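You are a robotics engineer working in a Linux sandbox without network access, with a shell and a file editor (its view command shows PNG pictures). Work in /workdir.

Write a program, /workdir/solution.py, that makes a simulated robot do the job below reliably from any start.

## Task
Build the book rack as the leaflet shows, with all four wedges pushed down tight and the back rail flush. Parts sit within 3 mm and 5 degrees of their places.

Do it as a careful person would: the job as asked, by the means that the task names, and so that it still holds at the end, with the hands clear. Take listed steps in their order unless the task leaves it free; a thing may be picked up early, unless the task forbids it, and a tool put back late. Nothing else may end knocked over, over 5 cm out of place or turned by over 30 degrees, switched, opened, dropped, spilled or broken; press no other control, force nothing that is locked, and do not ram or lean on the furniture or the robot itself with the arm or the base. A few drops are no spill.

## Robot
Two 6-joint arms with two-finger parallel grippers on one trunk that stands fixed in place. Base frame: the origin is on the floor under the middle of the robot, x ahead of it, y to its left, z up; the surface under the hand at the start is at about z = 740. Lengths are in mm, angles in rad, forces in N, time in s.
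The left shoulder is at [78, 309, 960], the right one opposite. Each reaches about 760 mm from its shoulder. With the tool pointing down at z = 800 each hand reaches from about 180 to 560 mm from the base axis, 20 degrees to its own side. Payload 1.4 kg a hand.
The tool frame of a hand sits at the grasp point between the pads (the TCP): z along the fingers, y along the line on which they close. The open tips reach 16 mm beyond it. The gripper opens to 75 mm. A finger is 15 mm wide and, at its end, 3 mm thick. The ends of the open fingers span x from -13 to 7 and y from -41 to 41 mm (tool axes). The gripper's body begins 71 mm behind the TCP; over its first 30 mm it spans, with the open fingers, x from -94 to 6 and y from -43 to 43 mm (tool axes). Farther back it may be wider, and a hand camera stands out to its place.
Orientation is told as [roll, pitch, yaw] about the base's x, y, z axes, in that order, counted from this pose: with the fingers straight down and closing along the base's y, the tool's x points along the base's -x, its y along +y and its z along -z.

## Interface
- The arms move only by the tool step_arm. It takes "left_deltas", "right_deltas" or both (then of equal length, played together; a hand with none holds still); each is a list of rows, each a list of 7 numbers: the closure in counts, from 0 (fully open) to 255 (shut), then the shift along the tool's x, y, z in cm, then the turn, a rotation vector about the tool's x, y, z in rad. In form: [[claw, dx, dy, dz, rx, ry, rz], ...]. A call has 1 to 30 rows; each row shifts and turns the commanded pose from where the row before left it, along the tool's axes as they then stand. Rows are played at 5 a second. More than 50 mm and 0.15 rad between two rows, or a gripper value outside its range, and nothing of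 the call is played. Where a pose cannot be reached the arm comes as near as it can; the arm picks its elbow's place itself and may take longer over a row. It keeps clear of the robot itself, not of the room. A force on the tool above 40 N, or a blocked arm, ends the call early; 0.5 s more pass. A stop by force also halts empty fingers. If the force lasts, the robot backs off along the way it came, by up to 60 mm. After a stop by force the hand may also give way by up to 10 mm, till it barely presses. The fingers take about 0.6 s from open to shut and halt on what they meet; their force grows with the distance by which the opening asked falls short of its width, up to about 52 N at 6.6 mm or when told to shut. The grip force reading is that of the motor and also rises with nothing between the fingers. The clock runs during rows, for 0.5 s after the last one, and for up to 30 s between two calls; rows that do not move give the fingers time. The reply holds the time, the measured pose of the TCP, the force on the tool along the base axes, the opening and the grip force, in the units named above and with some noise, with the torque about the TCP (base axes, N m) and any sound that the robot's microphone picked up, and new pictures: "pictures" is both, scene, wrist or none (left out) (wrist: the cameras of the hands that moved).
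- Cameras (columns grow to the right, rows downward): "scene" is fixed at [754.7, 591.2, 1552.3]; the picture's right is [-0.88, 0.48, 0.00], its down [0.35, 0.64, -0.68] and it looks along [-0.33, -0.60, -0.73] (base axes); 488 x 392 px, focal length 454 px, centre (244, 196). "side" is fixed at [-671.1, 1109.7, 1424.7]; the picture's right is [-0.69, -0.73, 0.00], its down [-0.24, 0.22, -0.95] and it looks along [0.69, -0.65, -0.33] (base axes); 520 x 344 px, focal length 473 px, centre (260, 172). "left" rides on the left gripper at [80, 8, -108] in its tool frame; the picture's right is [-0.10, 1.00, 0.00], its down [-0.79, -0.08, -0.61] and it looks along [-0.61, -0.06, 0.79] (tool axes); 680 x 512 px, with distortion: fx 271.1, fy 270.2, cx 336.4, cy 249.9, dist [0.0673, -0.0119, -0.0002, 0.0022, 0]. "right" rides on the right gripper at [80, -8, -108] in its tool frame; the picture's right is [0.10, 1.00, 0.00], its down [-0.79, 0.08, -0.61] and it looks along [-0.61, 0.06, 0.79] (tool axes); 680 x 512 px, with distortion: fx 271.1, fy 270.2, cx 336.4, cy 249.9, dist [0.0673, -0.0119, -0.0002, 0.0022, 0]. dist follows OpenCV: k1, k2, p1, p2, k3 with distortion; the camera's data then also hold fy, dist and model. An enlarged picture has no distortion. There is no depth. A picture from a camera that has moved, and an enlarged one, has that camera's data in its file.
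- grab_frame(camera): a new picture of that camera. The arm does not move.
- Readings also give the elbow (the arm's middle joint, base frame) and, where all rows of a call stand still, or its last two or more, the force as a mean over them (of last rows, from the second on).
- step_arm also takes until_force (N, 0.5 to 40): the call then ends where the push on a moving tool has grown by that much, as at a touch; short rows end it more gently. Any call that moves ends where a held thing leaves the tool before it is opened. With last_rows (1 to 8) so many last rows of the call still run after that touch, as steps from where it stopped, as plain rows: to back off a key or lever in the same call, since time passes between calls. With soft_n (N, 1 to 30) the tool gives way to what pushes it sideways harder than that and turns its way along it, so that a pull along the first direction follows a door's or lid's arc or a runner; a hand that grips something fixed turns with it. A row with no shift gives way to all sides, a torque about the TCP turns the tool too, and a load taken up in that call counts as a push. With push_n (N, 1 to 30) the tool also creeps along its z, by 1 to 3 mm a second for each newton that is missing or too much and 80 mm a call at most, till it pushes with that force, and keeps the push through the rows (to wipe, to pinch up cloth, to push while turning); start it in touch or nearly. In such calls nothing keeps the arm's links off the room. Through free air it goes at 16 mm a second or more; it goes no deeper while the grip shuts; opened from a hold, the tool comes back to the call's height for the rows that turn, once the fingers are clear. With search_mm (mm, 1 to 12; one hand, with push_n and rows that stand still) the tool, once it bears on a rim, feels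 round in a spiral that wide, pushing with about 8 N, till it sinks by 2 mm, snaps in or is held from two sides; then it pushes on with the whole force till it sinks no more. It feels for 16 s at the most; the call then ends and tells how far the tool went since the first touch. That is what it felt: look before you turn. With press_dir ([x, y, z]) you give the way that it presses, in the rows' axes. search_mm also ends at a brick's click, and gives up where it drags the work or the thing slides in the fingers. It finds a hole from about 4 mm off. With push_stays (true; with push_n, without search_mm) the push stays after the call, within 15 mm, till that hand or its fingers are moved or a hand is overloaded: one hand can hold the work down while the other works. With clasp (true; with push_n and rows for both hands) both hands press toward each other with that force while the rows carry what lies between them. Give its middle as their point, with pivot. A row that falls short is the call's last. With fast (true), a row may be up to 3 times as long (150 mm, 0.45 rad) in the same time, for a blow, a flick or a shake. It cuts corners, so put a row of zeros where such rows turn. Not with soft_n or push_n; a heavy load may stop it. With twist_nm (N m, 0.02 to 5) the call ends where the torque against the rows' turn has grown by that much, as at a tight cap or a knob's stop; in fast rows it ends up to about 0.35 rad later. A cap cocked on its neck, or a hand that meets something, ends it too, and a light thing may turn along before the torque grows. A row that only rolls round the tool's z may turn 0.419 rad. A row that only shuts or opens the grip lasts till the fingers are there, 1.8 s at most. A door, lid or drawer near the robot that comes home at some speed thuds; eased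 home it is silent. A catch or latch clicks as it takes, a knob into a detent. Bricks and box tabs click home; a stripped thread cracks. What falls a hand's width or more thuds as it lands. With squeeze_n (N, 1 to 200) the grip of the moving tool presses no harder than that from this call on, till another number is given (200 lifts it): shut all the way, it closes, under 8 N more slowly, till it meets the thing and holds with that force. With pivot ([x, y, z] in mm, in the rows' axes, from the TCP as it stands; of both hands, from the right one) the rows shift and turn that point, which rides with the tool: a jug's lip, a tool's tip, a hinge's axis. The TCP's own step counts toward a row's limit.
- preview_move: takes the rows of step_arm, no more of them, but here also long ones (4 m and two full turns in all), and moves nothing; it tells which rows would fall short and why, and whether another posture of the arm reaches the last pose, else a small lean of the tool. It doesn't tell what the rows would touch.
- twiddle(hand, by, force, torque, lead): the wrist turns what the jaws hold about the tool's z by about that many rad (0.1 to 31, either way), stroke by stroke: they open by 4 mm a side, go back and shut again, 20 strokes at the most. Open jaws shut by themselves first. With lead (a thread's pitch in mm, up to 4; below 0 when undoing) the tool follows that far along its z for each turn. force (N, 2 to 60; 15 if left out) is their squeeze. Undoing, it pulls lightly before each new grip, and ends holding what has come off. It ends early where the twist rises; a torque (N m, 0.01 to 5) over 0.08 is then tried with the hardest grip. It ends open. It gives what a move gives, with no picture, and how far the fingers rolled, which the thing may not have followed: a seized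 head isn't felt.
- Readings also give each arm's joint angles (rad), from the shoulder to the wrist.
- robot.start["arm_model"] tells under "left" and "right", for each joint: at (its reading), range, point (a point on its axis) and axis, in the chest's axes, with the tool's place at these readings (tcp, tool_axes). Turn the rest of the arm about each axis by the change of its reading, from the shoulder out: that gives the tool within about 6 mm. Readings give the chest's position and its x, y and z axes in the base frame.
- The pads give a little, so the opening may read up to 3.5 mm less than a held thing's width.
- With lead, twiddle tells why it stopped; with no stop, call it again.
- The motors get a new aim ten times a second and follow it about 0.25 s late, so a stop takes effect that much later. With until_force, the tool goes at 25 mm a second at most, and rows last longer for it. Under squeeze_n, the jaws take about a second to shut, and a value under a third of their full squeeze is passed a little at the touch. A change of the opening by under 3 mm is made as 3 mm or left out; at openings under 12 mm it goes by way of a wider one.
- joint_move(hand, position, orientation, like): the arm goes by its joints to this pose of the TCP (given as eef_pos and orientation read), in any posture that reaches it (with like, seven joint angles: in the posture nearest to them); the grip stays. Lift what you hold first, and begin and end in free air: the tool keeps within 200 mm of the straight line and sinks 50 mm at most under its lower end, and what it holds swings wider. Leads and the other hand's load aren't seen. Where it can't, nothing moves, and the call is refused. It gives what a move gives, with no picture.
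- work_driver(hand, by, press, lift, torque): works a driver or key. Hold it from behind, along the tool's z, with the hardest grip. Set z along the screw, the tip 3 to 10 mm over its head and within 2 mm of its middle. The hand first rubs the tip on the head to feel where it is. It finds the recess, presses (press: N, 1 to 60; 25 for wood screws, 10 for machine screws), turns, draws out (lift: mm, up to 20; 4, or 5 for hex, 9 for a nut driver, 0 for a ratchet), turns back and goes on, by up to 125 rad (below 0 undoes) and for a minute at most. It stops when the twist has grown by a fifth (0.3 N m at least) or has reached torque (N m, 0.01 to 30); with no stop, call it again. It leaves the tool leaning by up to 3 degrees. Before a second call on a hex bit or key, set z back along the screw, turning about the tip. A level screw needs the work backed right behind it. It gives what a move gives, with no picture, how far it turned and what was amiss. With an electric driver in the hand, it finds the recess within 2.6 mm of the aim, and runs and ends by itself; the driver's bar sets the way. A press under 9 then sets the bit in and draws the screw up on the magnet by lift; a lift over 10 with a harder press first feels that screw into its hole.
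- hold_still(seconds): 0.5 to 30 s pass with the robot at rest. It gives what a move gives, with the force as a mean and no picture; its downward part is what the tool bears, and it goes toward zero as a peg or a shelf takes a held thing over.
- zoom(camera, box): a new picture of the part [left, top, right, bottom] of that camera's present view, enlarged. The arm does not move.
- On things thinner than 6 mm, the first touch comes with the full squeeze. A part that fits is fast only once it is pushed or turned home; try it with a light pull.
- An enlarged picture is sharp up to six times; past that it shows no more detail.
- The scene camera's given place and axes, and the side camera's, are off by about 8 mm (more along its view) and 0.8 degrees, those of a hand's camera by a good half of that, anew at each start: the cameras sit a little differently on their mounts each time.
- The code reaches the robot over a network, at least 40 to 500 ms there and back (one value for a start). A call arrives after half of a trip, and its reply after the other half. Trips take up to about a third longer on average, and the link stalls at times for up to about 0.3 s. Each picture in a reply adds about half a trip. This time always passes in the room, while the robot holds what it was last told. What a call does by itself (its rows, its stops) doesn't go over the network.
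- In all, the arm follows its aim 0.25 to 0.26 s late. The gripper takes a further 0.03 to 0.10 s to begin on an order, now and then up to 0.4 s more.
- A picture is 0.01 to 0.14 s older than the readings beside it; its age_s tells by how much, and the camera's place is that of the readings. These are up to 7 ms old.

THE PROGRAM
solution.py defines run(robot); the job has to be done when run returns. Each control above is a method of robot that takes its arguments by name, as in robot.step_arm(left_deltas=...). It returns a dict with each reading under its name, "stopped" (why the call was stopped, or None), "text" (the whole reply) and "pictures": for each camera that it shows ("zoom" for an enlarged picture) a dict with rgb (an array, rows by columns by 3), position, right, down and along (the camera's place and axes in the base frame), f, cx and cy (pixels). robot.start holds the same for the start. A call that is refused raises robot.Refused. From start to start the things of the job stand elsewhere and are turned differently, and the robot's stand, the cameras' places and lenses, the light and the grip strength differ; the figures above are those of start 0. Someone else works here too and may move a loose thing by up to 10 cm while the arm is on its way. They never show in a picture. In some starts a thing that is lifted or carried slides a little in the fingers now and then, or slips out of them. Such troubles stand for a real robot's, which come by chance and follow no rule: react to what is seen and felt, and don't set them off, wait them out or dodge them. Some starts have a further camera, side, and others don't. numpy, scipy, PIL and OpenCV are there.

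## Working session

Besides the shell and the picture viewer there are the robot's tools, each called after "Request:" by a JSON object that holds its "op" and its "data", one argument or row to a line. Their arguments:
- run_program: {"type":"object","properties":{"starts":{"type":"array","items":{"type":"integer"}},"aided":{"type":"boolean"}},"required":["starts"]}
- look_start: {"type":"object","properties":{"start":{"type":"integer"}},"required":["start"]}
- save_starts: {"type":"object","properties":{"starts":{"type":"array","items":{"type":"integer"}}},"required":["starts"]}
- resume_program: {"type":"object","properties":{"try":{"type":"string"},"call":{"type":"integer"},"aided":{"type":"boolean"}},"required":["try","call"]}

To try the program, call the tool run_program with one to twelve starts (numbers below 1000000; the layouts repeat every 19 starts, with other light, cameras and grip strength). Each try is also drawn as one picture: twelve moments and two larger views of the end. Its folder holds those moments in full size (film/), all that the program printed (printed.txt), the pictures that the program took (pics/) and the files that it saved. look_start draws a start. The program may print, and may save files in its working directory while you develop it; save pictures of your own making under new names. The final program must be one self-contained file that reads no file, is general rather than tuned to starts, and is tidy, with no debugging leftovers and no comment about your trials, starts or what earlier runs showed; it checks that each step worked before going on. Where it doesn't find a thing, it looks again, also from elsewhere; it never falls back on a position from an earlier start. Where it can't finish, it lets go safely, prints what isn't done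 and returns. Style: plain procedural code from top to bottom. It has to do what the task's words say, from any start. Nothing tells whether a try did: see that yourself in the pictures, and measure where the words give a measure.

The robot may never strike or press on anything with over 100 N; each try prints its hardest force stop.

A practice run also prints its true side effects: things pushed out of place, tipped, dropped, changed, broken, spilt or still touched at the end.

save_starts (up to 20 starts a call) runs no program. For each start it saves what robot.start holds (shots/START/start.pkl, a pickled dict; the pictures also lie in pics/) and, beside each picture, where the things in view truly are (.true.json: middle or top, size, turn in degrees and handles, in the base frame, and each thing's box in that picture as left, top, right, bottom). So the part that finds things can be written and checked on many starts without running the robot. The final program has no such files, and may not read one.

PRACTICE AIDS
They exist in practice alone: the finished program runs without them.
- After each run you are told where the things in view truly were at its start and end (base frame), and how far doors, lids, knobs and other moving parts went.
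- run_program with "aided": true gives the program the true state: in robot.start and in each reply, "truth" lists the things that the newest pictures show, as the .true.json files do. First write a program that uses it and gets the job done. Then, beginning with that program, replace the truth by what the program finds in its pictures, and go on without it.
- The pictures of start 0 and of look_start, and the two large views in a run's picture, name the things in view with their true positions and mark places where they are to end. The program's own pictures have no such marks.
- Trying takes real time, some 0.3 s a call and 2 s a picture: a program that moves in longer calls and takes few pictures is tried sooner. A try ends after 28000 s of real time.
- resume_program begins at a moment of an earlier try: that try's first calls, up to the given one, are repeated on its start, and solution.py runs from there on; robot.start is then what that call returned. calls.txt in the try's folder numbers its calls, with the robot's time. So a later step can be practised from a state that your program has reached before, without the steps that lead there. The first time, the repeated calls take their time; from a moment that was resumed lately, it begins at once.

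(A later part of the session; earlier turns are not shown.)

```bash
cd /workdir; cat src/a_geo.py src/b_arm.py src/c_filter.py
```

```text
"""Builds the book rack: shelf, two end boards, four wedges, divider, back rail.

The arms are soft and their readings are some degrees off, so a Kalman filter holds the pose of every
part, camera and arm. Each picture corrects it by matching the edges of the parts' known shapes.
Lengths are in mm. A pose is a 4 x 4 matrix, a twist is (shift, rotation vector).
"""
from itertools import product

import cv2
import numpy as np
from numpy.linalg import inv, norm, solve
from scipy.spatial.transform import Rotation

cv2.setNumThreads(1)

TABLE = 740.0
DEG = np.pi / 180
HANDS = ("left", "right")
SIDE = {"left": 1, "right": -1}
OTHER = {"left": "right", "right": "left"}


class Trouble(Exception):
    """A step did not work out."""


# ---------------------------------------------------------------- poses

def pose(axes, place):
    M = np.eye(4)
    M[:3, :3], M[:3, 3] = axes, place
    return M


def shift(x=0.0, y=0.0, z=0.0):
    return pose(np.eye(3), (x, y, z))


def turn(x=0.0, y=0.0, z=0.0):
    """The pose of a rotation vector given in degrees."""
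    return expo(np.array([0, 0, 0, x, y, z]) * DEG)


def skew(w):
    return np.array([[0, -w[2], w[1]], [w[2], 0, -w[0]], [-w[1], w[0], 0]])


def expo(twist):
    a, W = norm(twist[3:]) + 1e-5, skew(twist[3:])
    b, c = (1 - np.cos(a)) / a ** 2, (a - np.sin(a)) / a ** 3
    return pose(cv2.Rodrigues(np.array(twist[3:], float))[0], (np.eye(3) + b * W + c * W @ W) @ twist[:3])


def rotvec(M):
    return Rotation.from_matrix(M[:3, :3]).as_rotvec()


def twist_of(M):
    w = rotvec(M)
    W = skew(w)
    return np.r_[(np.eye(3) - W / 2 + W @ W / 12) @ M[:3, 3], w]


def adjoint(M):
    A = np.zeros((6, 6))
    A[:3, :3] = A[3:, 3:] = M[:3, :3]
    A[:3, 3:] = skew(M[:3, 3]) @ M[:3, :3]
    return A


def apply(M, points):
    return np.asarray(points) @ M[:3, :3].T + M[:3, 3]


def blend(A, B, share):
    """The pose that lies this share of the straight way from A to B."""
    axes = A[:3, :3] @ Rotation.from_rotvec(share * rotvec(inv(A) @ B)).as_matrix()
    return pose(axes, A[:3, 3] + share * (B[:3, 3] - A[:3, 3]))


def apart(A, B):
    """Distance in mm and angle in degrees between two poses."""
    return norm(A[:3, 3] - B[:3, 3]), norm(rotvec(inv(A) @ B)) / DEG


def yaw_of(M):
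    return np.arctan2(-M[0, 1], M[1, 1]) / DEG


# ---------------------------------------------------------------- shapes
# Axes of every part as it sits in the rack: x to the back, y along the shelf, z up from its lowest point.

def loft(*tubes):
    """Faces and edges of a solid. A tube is a row of cross-sections; the first is the outline, the others are holes."""
    outline = tubes[0]
    cap = np.cross(outline[0], np.roll(outline[0], -1, 0)).sum(0)
    sense = np.sign(cap @ (outline[-1, 0] - outline[0, 0]))
    cap = sense * cap / norm(cap)
    faces = [([t[0] for t in tubes], -cap), ([t[-1] for t in tubes], cap)]
    edges = []
    for t in tubes:
        u = np.roll(t, -1, 1)
        n = sense * np.cross(u[:-1] - t[:-1], t[1:] - t[:-1])
        n /= norm(n, axis=2, keepdims=True)
        for j in range(t.shape[1]):
            normals = [-cap, *n[:, j], cap]
            edges += [(t[i, j], u[i, j], normals[i], normals[i + 1]) for i in range(len(t))]
            for i in range(len(t) - 1):
                faces.append(([np.array([t[i, j], u[i, j], u[i + 1, j], t[i + 1, j]])], n[i, j]))
                edges.append((t[i, j], t[i + 1, j], n[i, j], n[i, j - 1]))
    return faces, edges


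def prism(axes, low, high, outline, *holes):
    """An anticlockwise outline in the plane of the first two axes, drawn out along the third."""
    E = np.eye(3)[["xyz".index(a) for a in axes]]
    loops = [outline] + [h[::-1] for h in holes]
    return loft(*[np.array([[(*p, level) for p in loop] for level in (low, high)]) @ E for loop in loops])


def rect(x0, x1, y0, y1):
    return [(x0, y0), (x1, y0), (x1, y1), (x0, y1)]


def block(x0, x1, y0, y1, z0, z1):
    return prism("xyz", z0, z1, rect(x0, x1, y0, y1))


def shape(solids, boxes=(), wooden=True):
    """Faces hide things, edges are matched in pictures, boxes and the points on the edges serve to keep clear."""
    edges = np.array([e for s in solids for e in s[1]])
    dots = np.vstack([np.linspace(a, b, int(norm(b - a) / 14) + 2) for a, b in edges[:, :2]])
    dots = dots[np.unique(np.round(dots / 5), axis=0, return_index=True)[1]]
    return {"faces": [f for s in solids for f in s[0]], "edges": edges, "dots": dots,
            "boxes": np.array(boxes, float).reshape(-1, 3, 2), "wooden": wooden}


def joined(*placed):
    """One shape out of several, each shifted to its place."""
    solids = [([([loop + M[:3, 3] for loop in loops], n) for loops, n in s["faces"]], s["edges"] + np.outer((1, 1, 0, 0), M[:3, 3]))
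              for s, M in placed]
    return shape(solids, np.vstack([s["boxes"] + M[:3, 3:] for s, M in placed]))


def shelf_shape():
    half = [(60, 110), (46, 110), (46, 153.5), (44.5, 155), (19.5, 155), (18, 153.5), (18, 110)]
    end = half + [(-x, y) for x, y in half[::-1]]
    holes = [rect(x - 5.45, x + 5.45, y - 8.25, y + 8.25) for x in (-32, 32) for y in (-131, 131)]
    plate = prism("xyz", 25, 39, end + [(-x, -y) for x, y in end], rect(-25.5, 25.5, -6.4, 6.4), *holes)
    runners = [block(x - 6, x + 6, -110, 110, 0, 25) for x in (-49.5, 49.5)]
    return shape([plate] + runners, [(-60, 60, -110, 110, 0, 39), (-46, -18, -155, 155, 25, 39), (18, 46, -155, 155, 25, 39)])


def board_shape():
    outline = [(-66, 0), (-39, 0), (-30, 11), (30, 11), (39, 0), (66, 0), (66, 120), (56, 120), (56, 105.7), (42, 105.7), (42, 120),
               (27.5, 120), (-52, 97), (-66, 84)]
    boxes = [(x, 66, -7.5, 7.5, 0, z) for x, z in ((-66, 97), (-45, 104), (-20, 112), (5, 120))]
    return shape([prism("xzy", -7.5, 7.5, outline, rect(17.3, 46.7, 23.7, 40), rect(-46.7, -17.3, 23.7, 40))], boxes)


def divider_shape():
    outline = [(-60, 11), (-25, 11), (-25, 0), (25, 0), (25, 11), (60, 11), (60, 91), (56, 91), (56, 77), (42, 77), (42, 91),
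               (27.3, 91), (-45, 69), (-60, 56)]
    return shape([prism("xzy", -6, 6, outline)], [(x, 60, -6, 6, 11, z) for x, z in ((-60, 70), (-35, 81), (0, 91))])


def rail_shape():
    notches = [p for y, w in ((-117.5, 8.5), (0, 6.8), (117.5, 8.5)) for p in ((y - w, 0), (y - w, 14.5), (y + w, 14.5), (y + w, 0))]
    return shape([prism("yzx", -6, 6, [(-139, 0)] + notches + [(139, 0), (139, 28), (-139, 28)])], [(-6, 6, -139, 139, 0, 28)])


def wedge_shape():
    sizes = [(0, 3.8, 3.45), (1, 4.8, 4.5), (75.1, 4.8, 9.65), (76, 4.8, 9.1)]
    solid = loft(np.array([[(*p, z) for p in rect(-x, x, -y, y)] for z, x, y in sizes]))
    return shape([solid], [(-5, 5, -7, 7, 0, 38), (-5, 5, -10, 10, 38, 76)])


def finger_solid(side, gap=0.0):
    """A finger in the axes of the tool, from its tip to its base."""
    sizes = [(15.92, 1.52, 5.23, 0.46, 2.2), (14.71, -4.81, 5.97, 0.07, 2.88), (0.9, -17.16, 6.31, 0.08, 5.12),
             (-12.29, -28.96, 6.38, 0.85, 7.45), (-20.47, -36.4, 6.47, 1.34, 10.73), (-40.94, -54.78, 6.47, 2.6, 19.38),
             (-49.17, -68.03, 6.51, 3.11, 22.78), (-57, -94, 6.5, 3.5, 23.7), (-71, -94, 6.5, 3.5, 24)]
    return loft(np.array([[(x, side * (y + gap / 2), z) for x, y in rect(*size)] for z, *size in sizes]))


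FINGERS = {side: shape([finger_solid(side)], [(-37, 6, *sorted((0, 11 * side)), -20, 16), (-94, 6, *sorted((0, 24 * side)), -71, -20)])
           for side in (1, -1)}
OPEN_FINGERS = shape([finger_solid(1, 75), finger_solid(-1, 75)], wooden=False)
OPEN_FINGERS["edges"] = OPEN_FINGERS["edges"][OPEN_FINGERS["edges"][:, :2, 2].min(1) > -45]
LINK = shape([block(-45, 45, -45, 45, -15, 115)], [(-45, 45, -45, 45, -15, 115)])
PALM_BOXES = [(-94, 6, -43, 43, -101, -66), (-74, -14, -30, 30, -200, -101)]
PALM = shape([block(*b) for b in PALM_BOXES + [(-14, 94, -12, 12, -122, -94)]], PALM_BOXES)
STAND_BOXES = [(-80, 80, -28, 28, 0, 17.3), (-80, 80, -668.5, -542, 0, 17.3), (-195, -155, -170, 30, 0, 27.3)]
STANDS = shape([block(*b) for b in STAND_BOXES], STAND_BOXES)
TABLE_RIM = shape([block(-330, -250, -950, 900, -1, 0), block(-330, 500, -950, -868, -1, 0)])
SHELF, BOARD, DIVIDER, RAIL = shelf_shape(), board_shape(), divider_shape(), rail_shape()
WEDGE = wedge_shape()
WEDGES = ["wedge %d" % i for i in range(1, 5)]

# The kit as it comes: each part's shape and its place in the stands, counted from under the left board.
KIT = {"left board": (BOARD, shift(0, 0, 6)), "right board": (BOARD, shift(0, -570, 6)), "divider": (DIVIDER, shift(0, -640, 7.5)),
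       **{name: (WEDGE, shift(-175, -145 + 50 * i, 4)) for i, name in enumerate(WEDGES)}}
SHAPES = {"shelf": SHELF, "rail": RAIL, **{name: solid for name, (solid, _) in KIT.items()}}
FULL_STANDS = joined((STANDS, np.eye(4)), *KIT.values())


# ---------------------------------------------------------------- arm geometry

JOINTS = [0, 1, 3, 4, 5, 6]
JOINT_POINTS = np.array([[0, 0, 919], [20, 0, 960], [20, 0, 1224], [265, 0, 1284], [304.5, 0, 1210], [265, 0, 1174.7]])
JOINT_AXES = np.array([[0, 0, 1], [0, 1, 0], [0, 1, 0], [0, 1, 0], [-1, 0, 0], [0, 0, -1.0]])
JOINT_ZERO = np.array([0, 0, 90, 90, 90, 0]) * DEG
JOINT_RANGE = np.array([[-2.58, 3.01], [-1.53, 2.05], [0.035, 3.05], [-1.536, 1.536], [0.035, 3.1], [-2.059, 2.059]])
DOWN = np.diag([-1.0, 1, -1, 1])
UPPER_ARM, FOREARM = 264.0, np.hypot(245, 60)


def forward(hand, q):
    """The tool's pose at these joint angles, each joint's twist, and a point on each joint."""
    M = shift(60, 300 * SIDE[hand])
    twists, points = np.zeros((6, 6)), np.zeros((6, 3))
    for i in range(6):
        axis = JOINT_AXES[i] * (1 if i in (1, 2, 3) else -SIDE[hand])
        points[i], along = apply(M, JOINT_POINTS[i]), M[:3, :3] @ axis
        twists[:, i] = np.r_[skew(points[i]) @ along, along]
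        R = cv2.Rodrigues(axis * (q[i] - JOINT_ZERO[i]))[0]
        M = M @ pose(R, JOINT_POINTS[i] - R @ JOINT_POINTS[i])
    return M @ shift(221, 0, 1043.7) @ DOWN, twists, points


def inverse(hand, M):
    """Joint angles for a tool pose, and the room left to stretch the arm, in mm (below 0: out of reach)."""
    wrist = apply(M, (-44, 0, -166.3)) - (60, 300 * SIDE[hand], 960)
    swing = np.arctan2(wrist[1], wrist[0])
    R = (turn(z=-swing / DEG) @ M @ DOWN)[:3, :3]
    pitch, roll, spin = np.arctan2(R[0, 2], R[2, 2]), -np.arcsin(np.clip(R[1, 2], -1, 1)), np.arctan2(R[1, 0], R[1, 1])
    out, up = np.hypot(*wrist[:2]) - 20 + 74 * np.sin(pitch), wrist[2] + 74 * np.cos(pitch)
    span = np.hypot(out, up)
    bend = np.arccos(np.clip((span ** 2 - UPPER_ARM ** 2 - FOREARM ** 2) / (2 * UPPER_ARM * FOREARM), -1, 1))
    shoulder = np.arctan2(out, up) - np.arctan2(FOREARM * np.sin(bend), UPPER_ARM + FOREARM * np.cos(bend))
    elbow = bend - np.arctan2(245, 60)
    s = SIDE[hand]
    return JOINT_ZERO + [-s * swing, shoulder, elbow, pitch - shoulder - elbow, s * roll, s * spin], UPPER_ARM + FOREARM - span


def reading(reply, hand):
    axes = Rotation.from_euler("xyz", reply[hand + "_orientation"]).as_matrix()
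    return pose(axes, reply[hand + "_eef_pos"]) @ DOWN


# ---------------------------------------------------------------- what is known of the world
# Every thing has six unknowns: a pose on its parent, or for an arm the errors of its joint readings.

things = {}
arms = {}
session = {}


def spread(x, y, z, rx, ry, rz):
    """A covariance from standard deviations in mm and degrees."""
    return np.diag([x, y, z, rx * DEG, ry * DEG, rz * DEG]) ** 2


def about(M, cov):
    """A covariance told in the axes of this pose on a thing, in the thing's own axes."""
    return adjoint(M) @ cov @ adjoint(M).T


def believe(name, cov, **facts):
    """Enters a thing or replaces what is known of it."""
    if name not in things:
        things[name] = {"at": slice(6 * len(things), 6 * len(things) + 6), "parent": None, "shape": None,
                        "play": np.zeros((6, 6)), "dropped": False, "fallen": False}
        session["cov"] = np.pad(session["cov"], (0, 6))
    things[name].update(facts)
    at = things[name]["at"]
    session["cov"][at, :] = session["cov"][:, at] = 0
    session["cov"][at, at] = cov


def doubt(name, cov, keep=1.0):
    """Adds doubt to a thing, after scaling the old doubt down to this share."""
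    at = things[name]["at"]
    session["cov"][at, :] *= keep
    session["cov"][:, at] *= keep
    session["cov"][at, at] += cov


def frame(name):
    """A thing's pose in the room, and how its twist there depends on the unknowns."""
    if name is None:
        return np.eye(4), np.zeros((6, len(session["cov"])))
    if name in HANDS:
        base, J = frame(name + " base")
        M, twists, _ = forward(name, arms[name]["q"] + joint_error(name))
        J[:, things[name + " offset"]["at"]] = J[:, things[name + " slack"]["at"]] = adjoint(base) @ twists
        return base @ M, J
    M, J = frame(things[name]["parent"])
    M = M @ things[name]["pose"]
    J[:, things[name]["at"]] = adjoint(M)
    return M, J


def where(name):
    return frame(name)[0]


def joint_error(hand):
    return things[hand + " offset"]["angles"] + things[hand + " slack"]["angles"]


def relative(name, origin):
    """A thing's pose as seen from another, and how its own twist depends on the unknowns."""
    (M, J), (C, K) = frame(name), frame(origin)
    return inv(C) @ M, adjoint(inv(M)) @ (J - K)


def correct(name, origin, best, information):
    """Kalman update: the thing stands at this pose as seen from the origin, on evidence of this weight."""
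    J = relative(name, origin)[1]
    PJ = session["cov"] @ J.T
    S = J @ PJ
    for _ in range(2):
        step = PJ @ solve(S, twist_of(inv(relative(name, origin)[0]) @ best))
        for t in things.values():
            if "angles" in t:
                t["angles"] = t["angles"] + step[t["at"]]
            else:
                t["pose"] = t["pose"] @ expo(step[t["at"]])
    cov = session["cov"] - PJ @ solve(np.eye(6) + information @ S, information) @ PJ.T
    session["cov"] = (cov + cov.T) / 2


SLACK = np.diag(np.array([0.2, 0.12, 0.15, 0.2, 0.2, 0.2]) * DEG) ** 2


def note_tool(hand, tool):
    """Takes in a reading of the tool's pose. The farther an arm has moved, the less is left of its passing errors."""
    q = inverse(hand, tool)[0]
    moved = max(0, norm(q - arms[hand]["q"]) - 0.002)
    keep = np.exp(-moved / 0.5 - 0.15 * min(1, moved / 0.01))
    things[hand + " slack"]["angles"] *= keep
    doubt(hand + " slack", SLACK * (1 - keep ** 2), keep)
    arms[hand]["q"] = q


def note(reply):
    for hand in HANDS:
        note_tool(hand, reading(reply, hand))
        arms[hand]["opening"] = reply[hand + "_opening"]
    return reply


def camera_pose(picture):
    u, _, v = np.linalg.svd(np.c_[picture["right"], picture["down"], picture["along"]])
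    return pose(u @ v, picture["position"])


def begin(robot):
    """Sets up the arms and cameras from the first readings."""
    things.clear()
    arms.clear()
    start = robot.start
    session.update(robot=robot, cov=np.zeros((0, 0)), dice=np.random.default_rng(0), lenses={})
    for hand in HANDS:
        tool = reading(start, hand)
        arms[hand] = {"q": inverse(hand, tool)[0], "command": tool, "claw": 0, "holds": None,
                      "way": np.zeros(6), "push": np.zeros(6), "lead": np.outer([-1, 1], [0.45, 1.4, 1.2, 1.2, 1.1, 0.8]) * DEG}
        arms[hand]["aim"] = arms[hand]["q"]
        believe(hand + " base", spread(8, 8, 8, 0.4, 0.4, 0.4), pose=np.eye(4))
        believe(hand + " offset", np.diag(np.array([0.8, 0.8, 0.8, 3.5, 2, 2]) * DEG) ** 2, angles=np.zeros(6))
        believe(hand + " slack", SLACK, angles=np.zeros(6))
        mount = arms[hand]["mount"] = inv(tool) @ camera_pose(start["pictures"][hand])
        believe(hand + " camera", spread(3.5, 3.5, 7, 0.4, 0.4, 0.4), parent=hand, pose=mount)
    for name, picture in start["pictures"].items():
        session["lenses"][name] = {key: picture[key] for key in ("f", "cx", "cy")} | {"size": picture["rgb"].shape[1::-1]}
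        if name not in HANDS:
            believe(name + " camera", spread(7, 7, 11, 0.7, 0.7, 0.7), pose=camera_pose(picture))
    note(start)
```

```bash
cd /workdir; cat src/d_vision.py
```

```text
# ---------------------------------------------------------------- seeing

TONES = np.array([[1 / 3, 1 / 3, 1 / 3], [1.73, -1.73, 0], [1, 1, -2]], np.float32)
NEAREST, FEW_MARKS, GOOD_FIT, SURE_FIT = 30, 10, 0.5, 0.68
ON_TABLE = spread(3, 3, 0, 0, 0, 1.5)
SINKING = spread(0, 0, 16, 0, 0, 0)
FOUND = inv(spread(3, 3, 3, 1, 1, 1))


def view_of(camera, picture):
    """A picture without distortion, as brightness, red against green and yellow against blue."""
    K = np.array([[picture["f"], 0, picture["cx"] - 0.5], [0, picture.get("fy", picture["f"]), picture["cy"] - 0.5], [0, 0, 1]])
    rgb = np.ascontiguousarray(picture["rgb"])
    if "dist" in picture:
        lens, K = K, K @ np.diag([1.09, 1.09, 1])
        rgb = cv2.undistort(rgb, lens, np.array(picture["dist"], float), None, K)
    tones = np.log(rgb.astype(np.float32) + 12) @ TONES.T
    return {"camera": camera + " camera", "rgb": rgb, "K": K, "tones": cv2.GaussianBlur(tones, (0, 0), 0.8), "slopes": {},
            "log": [],  # DEV
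            "robot": np.zeros(rgb.shape[:2], np.float32)}


def project(view, P):
    return P[..., :2] / np.maximum(P[..., 2:], 1) * np.diag(view["K"])[:2] + view["K"][:2, 2]


def across(view, P, D):
    """The unit normals, in the picture, of edges through the points P along D."""
    d = project(view, P + D) - project(view, P)
    return d[..., ::-1] * (-1, 1) / (norm(d, axis=-1, keepdims=True) + 1e-9)


def lookup(image, U):
    """The image's values at these pixels; zero outside of it."""
    flat = U.reshape(-1, U.shape[-2], 2).astype(np.float32)
    values = np.concatenate([cv2.remap(image, flat[i:i + 30000], None, cv2.INTER_LINEAR) for i in range(0, len(flat), 30000)])
    return values.reshape(U.shape[:-1] + image.shape[2:])


def gripper_solids(tool, opening):
    return [(FINGERS[s], tool @ shift(y=s * opening / 2)) for s in (1, -1)] + [(PALM, tool)]


def link_solids(hand, q):
    """Rough boxes round the upper arm, the forearm and the wrist."""
    base = where(hand + " base")
    tool, twists, joints = forward(hand, q + joint_error(hand))
    joints, side = apply(base, [*joints[1:4], apply(tool, (-44, 0, -166))]), base[:3, :3] @ twists[3:, 1]
    return [(LINK, pose(np.c_[np.cross(side, b - a) / norm(b - a) * deep, side * wide, (b - a) / 100], a))
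            for a, b, deep, wide in zip(joints, joints[1:], (1, 1, 1.4), (1, 1, 1.4))]


def robot_solids(hand):
    return gripper_solids(where(hand), arms[hand]["opening"]) + link_solids(hand, arms[hand]["q"])


def before_lens(loop):
    """The part of a polygon, in the camera's axes, that lies ahead of the lens."""
    if loop[:, 2].min() >= NEAREST:
        return loop
    corners = []
    for a, b in zip(loop, np.roll(loop, -1, 0)):
        if a[2] >= NEAREST:
            corners.append(a)
        if (a[2] >= NEAREST) != (b[2] >= NEAREST):
            corners.append(a + (b - a) * (NEAREST - a[2]) / (b[2] - a[2]))
    return np.array(corners)


def nearness(view, solids):
    """One over the depth of the nearest of these solids, at each pixel."""
    height, width = view["rgb"].shape[:2]
    K, camera = view["K"], inv(where(view["camera"]))
    near = np.zeros((height, width), np.float32)
    xs, ys = (np.arange(width) - K[0, 2]) / K[0, 0], (np.arange(height) - K[1, 2]) / K[1, 1]
    for solid, M in solids:
        M = camera @ M
        for loops, normal in solid["faces"]:
            normal = M[:3, :3] @ normal
            level = normal @ apply(M, loops[0][0])
            if level > -1e-3:
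                continue
            loops = [loop for loop in (before_lens(apply(M, loop)) for loop in loops) if len(loop)]
            if not loops:
                continue
            U = [project(view, loop) for loop in loops]
            (x0, y0), (x1, y1) = np.maximum(U[0].min(0), 0).astype(int), np.minimum(U[0].max(0) + 2, (width, height)).astype(int)
            if x1 > x0 and y1 > y0:
                inside = np.zeros((y1 - y0, x1 - x0), np.uint8)
                cv2.fillPoly(inside, [np.round((u - (x0, y0)) * 16).astype(np.int32) for u in U], 1, shift=4)
                plane = (normal[0] * xs[x0:x1] + normal[1] * ys[y0:y1, None] + normal[2]) / level
                near[y0:y1, x0:x1] = np.maximum(near[y0:y1, x0:x1], np.minimum(plane, 1 / loops[0][:, 2].min()) * inside)
    return near


def parts():
    return [name for name, t in things.items() if t["shape"] is not None]


def part_boxes(leaving_out=()):
    return [(things[n]["shape"]["boxes"], where(n)) for n in parts() if n not in leaving_out]


def gap(dots, boxes):
    """The least distance from points in the room to boxes; below 0 inside one."""
    least = 200.0
    for b, M in boxes:
        out = np.abs(apply(inv(M), dots)[:, None] - b.mean(2)) - np.diff(b)[..., 0] / 2
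        least = min(least, np.min(norm(np.maximum(out, 0), axis=2) + np.minimum(out.max(2), 0)))
    return least


def marks_on(solid, counts):
    """Points spread over a shape's edges, so many on each, with the edge's direction, faces and number."""
    E = solid["edges"]
    edge = np.repeat(np.arange(len(E)), counts)
    share = (np.arange(len(edge)) - np.repeat(np.cumsum(counts) - counts, counts) + 0.5) / counts[edge]
    along = (E[:, 1] - E[:, 0])[edge]
    return {"point": E[edge, 0] + along * share[:, None], "along": along / norm(along, axis=1, keepdims=True),
            "faces": E[edge, 2:], "edge": edge, "worth": (0.7 + 0.3 * counts[edge]) ** -0.5}


def pick(marks, chosen):
    return {key: values[chosen] for key, values in marks.items()}


def visible_marks(view, solid, M, near):
    """The marks on the outlines and creases of a shape at M, in the camera's axes, that nothing hides.

    Where a mark has bare table on one side, "wood" tells on which side of it the part lies."""
    E = solid["edges"]
    A, B = apply(M, E[:, 0]), apply(M, E[:, 1])
    facing = -np.einsum("efi,ei->ef", E[:, 2:] @ M[:3, :3].T, (A + B) / norm(A + B, axis=1, keepdims=True))
    shows = (facing[:, 0] * facing[:, 1] < 0) | ((facing.min(1) > 0.13) & (np.sum(E[:, 2] * E[:, 3], 1) < 0.6))
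    shows &= np.maximum(A[:, 2], B[:, 2]) > NEAREST
    marks = marks_on(solid, np.minimum(norm(project(view, A) - project(view, B), axis=1) / 6 + 0.3, 150).astype(int) * shows)
    P = apply(M, marks["point"])
    U = project(view, P)
    inside = (P[:, 2] > NEAREST) & (U > 4).all(1) & (U < np.array(near.shape[::-1]) - 5).all(1)
    N = across(view, P, marks["along"] @ M[:3, :3].T)

    def near_at(offset):
        V = np.round(U + offset * N).astype(int) * inside[:, None]
        return near[V[:, 1], V[:, 0]]

    marks["rim"] = (facing.min(1) < 0)[marks["edge"]]
    marks["wood"] = ((near_at(2) > 0).astype(int) - (near_at(-2) > 0)) * solid["wooden"]
    return pick(marks, inside & (near_at(0) * (P[:, 2] - 1.5) < 1))


def edge_score(view, marks, poses, blur):
    """For each pose in the camera's axes, how strongly the picture shows edges where the marks fall."""
    if blur not in view["slopes"]:
        tones = cv2.GaussianBlur(view["tones"], (0, 0), blur)
        gx, gy = cv2.Sobel(tones, -1, 1, 0) * blur, cv2.Sobel(tones, -1, 0, 1) * blur
        free = view["robot"] == 0
        view["slopes"][blur] = [(a * b) @ np.ones(3, np.float32) * free for a, b in ((gx, gx), (gx, 2 * gy), (gy, gy))]
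    points, along, faces = (marks[key].astype(np.float32) for key in ("point", "along", "faces"))
    scores = []
    for i in range(0, len(poses), 250):
        M = poses[i:i + 250, :3].astype(np.float32)
        rows = (view["K"].astype(np.float32) @ M).transpose(1, 0, 2)
        (u, v, w), (du, dv, dw) = rows[..., :3] @ points.T + rows[..., 3:], rows[..., :3] @ along.T
        u, v = u / np.maximum(w, 1), v / np.maximum(w, 1)
        nx, ny = v * dw - dv, du - u * dw
        xx, xy, yy = (cv2.remap(image, u, v, cv2.INTER_LINEAR) for image in view["slopes"][blur])
        slope = np.sqrt(np.abs(xx * nx * nx + xy * nx * ny + yy * ny * ny) / (nx * nx + ny * ny + 1e-9))
        eye = -np.einsum("nij,ni->nj", M[..., :3], M[..., 3])
        front = np.logical_or(*[eye @ faces[:, k].T > np.sum(points * faces[:, k], 1) for k in (0, 1)])
        scores.append((np.minimum(slope, 1.5) * front) @ marks["worth"].astype(np.float32))
    return np.concatenate(scores)


def scatter(poses, cov, count):
    """Random poses round these."""
    dice = session["dice"]
    twists = dice.multivariate_normal(np.zeros(6), cov, count, method="eigh", check_valid="ignore")
    steps = np.tile(np.eye(4), (count, 1, 1))
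    steps[:, :3, :3] = Rotation.from_rotvec(twists[:, 3:]).as_matrix()
    steps[:, :3, 3] = twists[:, :3] + np.cross(twists[:, 3:], twists[:, :3]) / 2
    return np.concatenate([poses, poses[dice.integers(len(poses), size=count)] @ steps])


def climb(view, marks, poses, cov, blurs):
    """The best pose among these and ever closer random ones round the best."""
    marks = pick(marks, session["dice"].permutation(len(marks["edge"]))[:160])
    for blur in blurs:
        poses = poses[np.argsort(-edge_score(view, marks, poses, blur))[:max(12, len(poses) // 150)]]
        cov = cov / 7
        best, poses = poses[0], scatter(poses, cov, 60 * len(poses))
    return best


def nearest_edges(view, U, N, wood, reach):
    """How far along its normal each mark lies from the likeliest edge within reach, and that edge's strength."""
    steps = np.arange(-reach - 2, reach + 3)
    grid = U[:, None, None] + N[:, None, None] * steps[:, None] + (N[:, ::-1] * (-1, 1))[:, None, None] * np.array([-2, 0, 2])[:, None, None]
    line = lookup(view["tones"], grid).mean(1)
    change = line[:, 2:] - line[:, :-2]
    slope = norm(change, axis=2) * np.where(wood[:, None] == 0, 1, np.clip(wood[:, None] * change[..., 1] / 0.06, 0, 1))
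    before, here, after = slope[:, :-2], slope[:, 1:-1], slope[:, 2:]
    merit = np.sqrt(here) * (here >= after) * (here > before) * np.exp(-(steps[2:-2] / reach) ** 2)
    at = np.arange(len(U)), merit.argmax(1)
    fine = 0.5 * (before[at] - after[at]) / np.minimum(before[at] - 2 * here[at] + after[at], -1e-6)
    return steps[2:-2][at[1]] + np.clip(fine, -0.5, 0.5), here[at] * (merit[at] > 0)


def pixel_rates(view, marks, M):
    """The marks' pixels and normals, and how far a twist of the thing moves each along its normal."""
    P = apply(M, marks["point"])
    N, f = across(view, P, marks["along"] @ M[:3, :3].T), view["K"][0, 0]
    rate = (np.c_[N, -np.sum(N * P[:, :2], 1) / P[:, 2]] * f / P[:, 2:]) @ M[:3, :3]
    return project(view, P), N, np.c_[rate, np.cross(marks["point"], rate)], f / P[:, 2]


def snap(view, marks, M, expected, cov):
    """Draws a pose onto the picture's edges. Gives it, the weight of the evidence and the share of marks that fit."""
    alike = 0.7 + 0.3 * np.bincount(marks["edge"])[marks["edge"]]
    for reach in (6, 5, 4, 3, 3, 3):
        U, N, rates, scale = pixel_rates(view, marks, M)
        miss, strength = nearest_edges(view, U, N, marks["wood"], reach)
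        weight = np.clip(strength / 0.15, 0, 1) / (1 + (3 * miss / reach) ** 2) ** 2 / (0.3 ** 2 + (0.2 * scale) ** 2) / alike
        information = rates.T @ (rates * weight[:, None])
        pull = cov @ rates.T @ (weight * miss) - twist_of(inv(expected) @ M)
        M = M @ expo(solve(np.eye(6) + cov @ information, pull))
    fits = (np.abs(miss) < 1 + 0.3 * scale) & (strength > 0.07)
    return M, information, np.average(fits, weights=np.where(marks["rim"], 1, 0.25) / np.sqrt(alike))


def match(view, name, free=False, close=np.zeros((6, 6)), enough=GOOD_FIT):
    """Fits one part in a view and corrects the filter. Gives the share of its edges that fit, or None if it is out of sight.

    A free part counts as moved by its play if that fits clearly better. close is the weight of what a search
    has already found in this view."""
    solid, camera = things[name]["shape"], where(view["camera"])
    expected, J = relative(name, view["camera"])
    others = np.maximum(view["robot"], nearness(view, [(things[n]["shape"], where(n)) for n in parts() if n != name]))

    def marks_at(M):
        return visible_marks(view, solid, M, np.maximum(others, cv2.erode(nearness(view, [(solid, camera @ M)]), None)))

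    def best_fit(cov):
        rough = solve(np.eye(6) + cov @ close, cov)
        blur = np.sqrt(np.percentile(np.sum(rates @ rough * rates, 1), 90))
        fits = [snap(view, marks, expected, expected, cov)]
        if blur > 1.5 and fits[0][2] < 0.95:
            count, blurs = (16000, (3, 3, 2, 1.2, 1.2)) if blur > 25 else (5000, (3, 2, 1.2, 1.2)) if blur > 8 else (1200, (1.2, 1.2, 1.2))
            guess = climb(view, marks, scatter(expected[None], rough * 1.5, count), rough, blurs)
            new_marks = marks_at(guess)
            if len(new_marks["edge"]) >= max(FEW_MARKS, len(marks["edge"]) / 2):
                fits.append(snap(view, new_marks, guess, expected, cov))
        M, information, fit = fits[-1] if fits[-1][2] > fits[0][2] + 0.03 else fits[0]
        step = twist_of(inv(expected) @ M)
        view["log"].append((name, len(marks["edge"]), round(blur, 1), round(fit, 2), 0, round(step @ solve(cov, step))))  # DEV
        return M, information, fit * (step @ solve(cov, step) < 60)

    marks = marks_at(expected)
    if len(marks["edge"]) < FEW_MARKS:
        return None
    rates, cov = pixel_rates(view, marks, expected)[2], J @ session["cov"] @ J.T
    M, information, fit = best_fit(cov)
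    usual = things[name]["play"]
    for play, poor in [(usual, 0.85)] + [(usual + SINKING, 0.8)] * (things[name]["parent"] in HANDS) + [(usual * 16, 0.75)]:
        if free and fit < poor and play.any() and len(rates) > 25:
            moved = best_fit(cov + play)
            if moved[2] > max(fit + 0.08 + 2 / len(rates), poor - 0.2):
                doubt(name, play)
                M, information, fit = moved
                view["log"].append(("MOVED", 0, 0, 0, 0, 0))  # DEV
    if fit > enough:
        correct(name, view["camera"], M, information)
    return fit * len(rates) / (len(rates) + 2)


def match_all(view, suspects=()):
    """Fits every part, those that fill most of the picture first. Loose parts, held ones and the suspects may have moved."""
    camera, empty = inv(where(view["camera"])), np.zeros_like(view["robot"])
    size = {n: len(visible_marks(view, things[n]["shape"], camera @ where(n), empty)["edge"]) for n in parts()}
    free = [n for n in size if n in suspects or things[n]["parent"] in (None, *HANDS)]
    return {n: match(view, n, n in free) if size[n] >= FEW_MARKS else None for n in sorted(size, key=size.get, reverse=True)}


def mask_robot(view):
    view["robot"] = cv2.dilate(nearness(view, robot_solids("left") + robot_solids("right")), None, iterations=3)
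    return view


def match_fingers(hand, picture):
    """Finds where the camera sits on a hand from the open fingers in its picture."""
    view = view_of(hand, picture)
    believe("fingers", spread(0.3, 0.3, 0.3, 0.05, 0.05, 0.05), parent=hand, pose=np.eye(4), shape=OPEN_FINGERS)
    fit = match(view, "fingers")
    things["fingers"]["shape"] = None
    session["view"] = view  # DEV
    return fit is not None and fit > GOOD_FIT


def turned(rests, most=180, step=3):
    """These resting poses, turned every way about the upright."""
    return [turn(z=yaw) @ rest for rest in rests for yaw in np.arange(-most, most, step)]


def candidates(view, solid, rests, region):
    """The resting poses on a grid over the table at which the picture shows wood that no known part accounts for."""
    tones, camera = view["tones"], inv(where(view["camera"]))
    table = np.median(tones[tones[..., 1] <= np.percentile(tones[..., 1], 8)], 0)
    solids = [(things[n]["shape"], where(n)) for n in parts()] + [(TABLE_RIM, where(n)) for n in parts() if n == "stands"]
    known = nearness(view, solids) + view["robot"] > 0
    wood = ((tones[..., 1] > table[1] + 0.33) & (tones[..., 2] > table[2] + 0.22) & ~known).astype(np.uint8)
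    wood = cv2.dilate(cv2.morphologyEx(wood, cv2.MORPH_OPEN, None), None).astype(np.float32)
    wood = np.maximum(wood, 0.75 * known, dtype=np.float32)
    x, y = np.meshgrid(np.arange(*region[0], 6), np.arange(*region[1], 6))
    spots = np.c_[x.ravel(), y.ravel(), np.full(x.size, TABLE)].astype(np.float32)
    middles, halves = solid["boxes"].mean(2), np.diff(solid["boxes"])[..., 0] / 2
    cores = np.vstack([middles + np.maximum(halves - 6, 0) * (sx, sy, sz) for sx in (-1, 0, 1) for sy in (-1, -0.5, 0, 0.5, 1) for sz in (-1, 1)])
    cores = session["dice"].permutation(np.unique(cores, axis=0))[:40]
    poses, seen_from = [], apply(camera, spots)
    for M in rests:
        left, offsets = np.arange(len(spots)), apply(M, cores) @ camera[:3, :3].T
        for count, least in ((2, 0.3), (6, 0.6), (len(cores), 0.82)):
            if len(left):
                left = left[lookup(wood, project(view, seen_from[left] + offsets[:count, None])).mean(0) > least]
        poses += [camera @ shift(*spot) @ M for spot in spots[left]]
    return session["dice"].permutation(poses)[:30000]


def find(view, name, solid, rests, region):
    """Searches a region of the table for a part in any of these resting poses, and enters it if it is there.

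    A part that has been dropped may also be propped up a little on something."""
    propped = spread(0, 0, 8, 4, 4, 0) * (name in things and things[name]["dropped"])
    poses, camera, taken = candidates(view, solid, rests, region), where(view["camera"]), part_boxes()
    lengths = norm(solid["edges"][:, 1] - solid["edges"][:, 0], axis=1)
    marks = marks_on(solid, np.round(lengths * 160 / lengths.sum() + 0.1).astype(int))
    if len(poses):
        poses = poses[np.argsort(-edge_score(view, marks, poses, 2))]
    found = []
    while len(poses) and len(found) < 6 and all(fit < 0.83 for fit, _ in found):
        flat = adjoint(pose((camera @ poses[0])[:3, :3].T, (0, 0, 0)))
        best = camera @ climb(view, marks, poses[:1], flat @ (spread(10, 10, 0, 0, 0, 5) + propped) @ flat.T, (2, 2, 1.2, 1.2))
        facts = {"cov": flat @ (spread(50, 50, 0.2, 0.1, 0.1, 10) + propped) @ flat.T, "play": flat @ ON_TABLE @ flat.T,
                 "parent": None, "pose": best, "shape": solid}
        believe(name, **facts)
        inside = all(low - 15 < at < high + 15 for at, (low, high) in zip(best[:2, 3], region))
        fit = inside and gap(apply(best, solid["dots"]), taken) > -8 and match(view, name, close=FOUND, enough=1)
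        found.append((fit or 0, facts))
        poses = poses[norm((poses - poses[0])[:, :3] * (60, 60, 60, 1), axis=(1, 2)) > 30]
    if found:
        believe(name, **max(found, key=lambda option: option[0])[1])
        if max(fit for fit, _ in found) > SURE_FIT and (match(view, name, close=FOUND, enough=SURE_FIT) or 0) > SURE_FIT:
            return True
        things[name]["shape"] = None
    return False


def photograph(camera, points=None):
    """A new view, enlarged round some points in the room if any are given."""
    robot, lens = session["robot"], session["lenses"][camera]
    if points is not None:
        P, size = apply(inv(where(camera + " camera")), points), np.array(lens["size"])
        U = np.clip(P[:, :2] / np.maximum(P[:, 2:], 1) * lens["f"] + (lens["cx"], lens["cy"]), 0, size)
        share = np.clip(np.max((np.ptp(U, axis=0) + 30) / size), 0.25, 1)
        corner = np.clip((U.min(0) + U.max(0) - share * size) / 2, 0, (1 - share) * size)
    if points is None or share > 0.85:
        picture = robot.grab_frame(camera=camera)["pictures"][camera]
    else:
        picture = robot.zoom(camera=camera, box=[int(u) for u in (*corner, *(corner + share * size))])["pictures"]["zoom"]
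    if camera in HANDS:
        note_tool(camera, camera_pose(picture) @ inv(arms[camera]["mount"]))
    return mask_robot(view_of(camera, picture))


def look(camera, points=None, suspects=()):
    """Takes a picture and fits the parts in it. Gives the share of each part's edges that fit."""
    view = photograph(camera, points)
    session["view"] = view  # DEV
    return match_all(view, suspects)


def shows(camera, name):
    return (look(camera, None, [name])[name] or 0) > SURE_FIT
```

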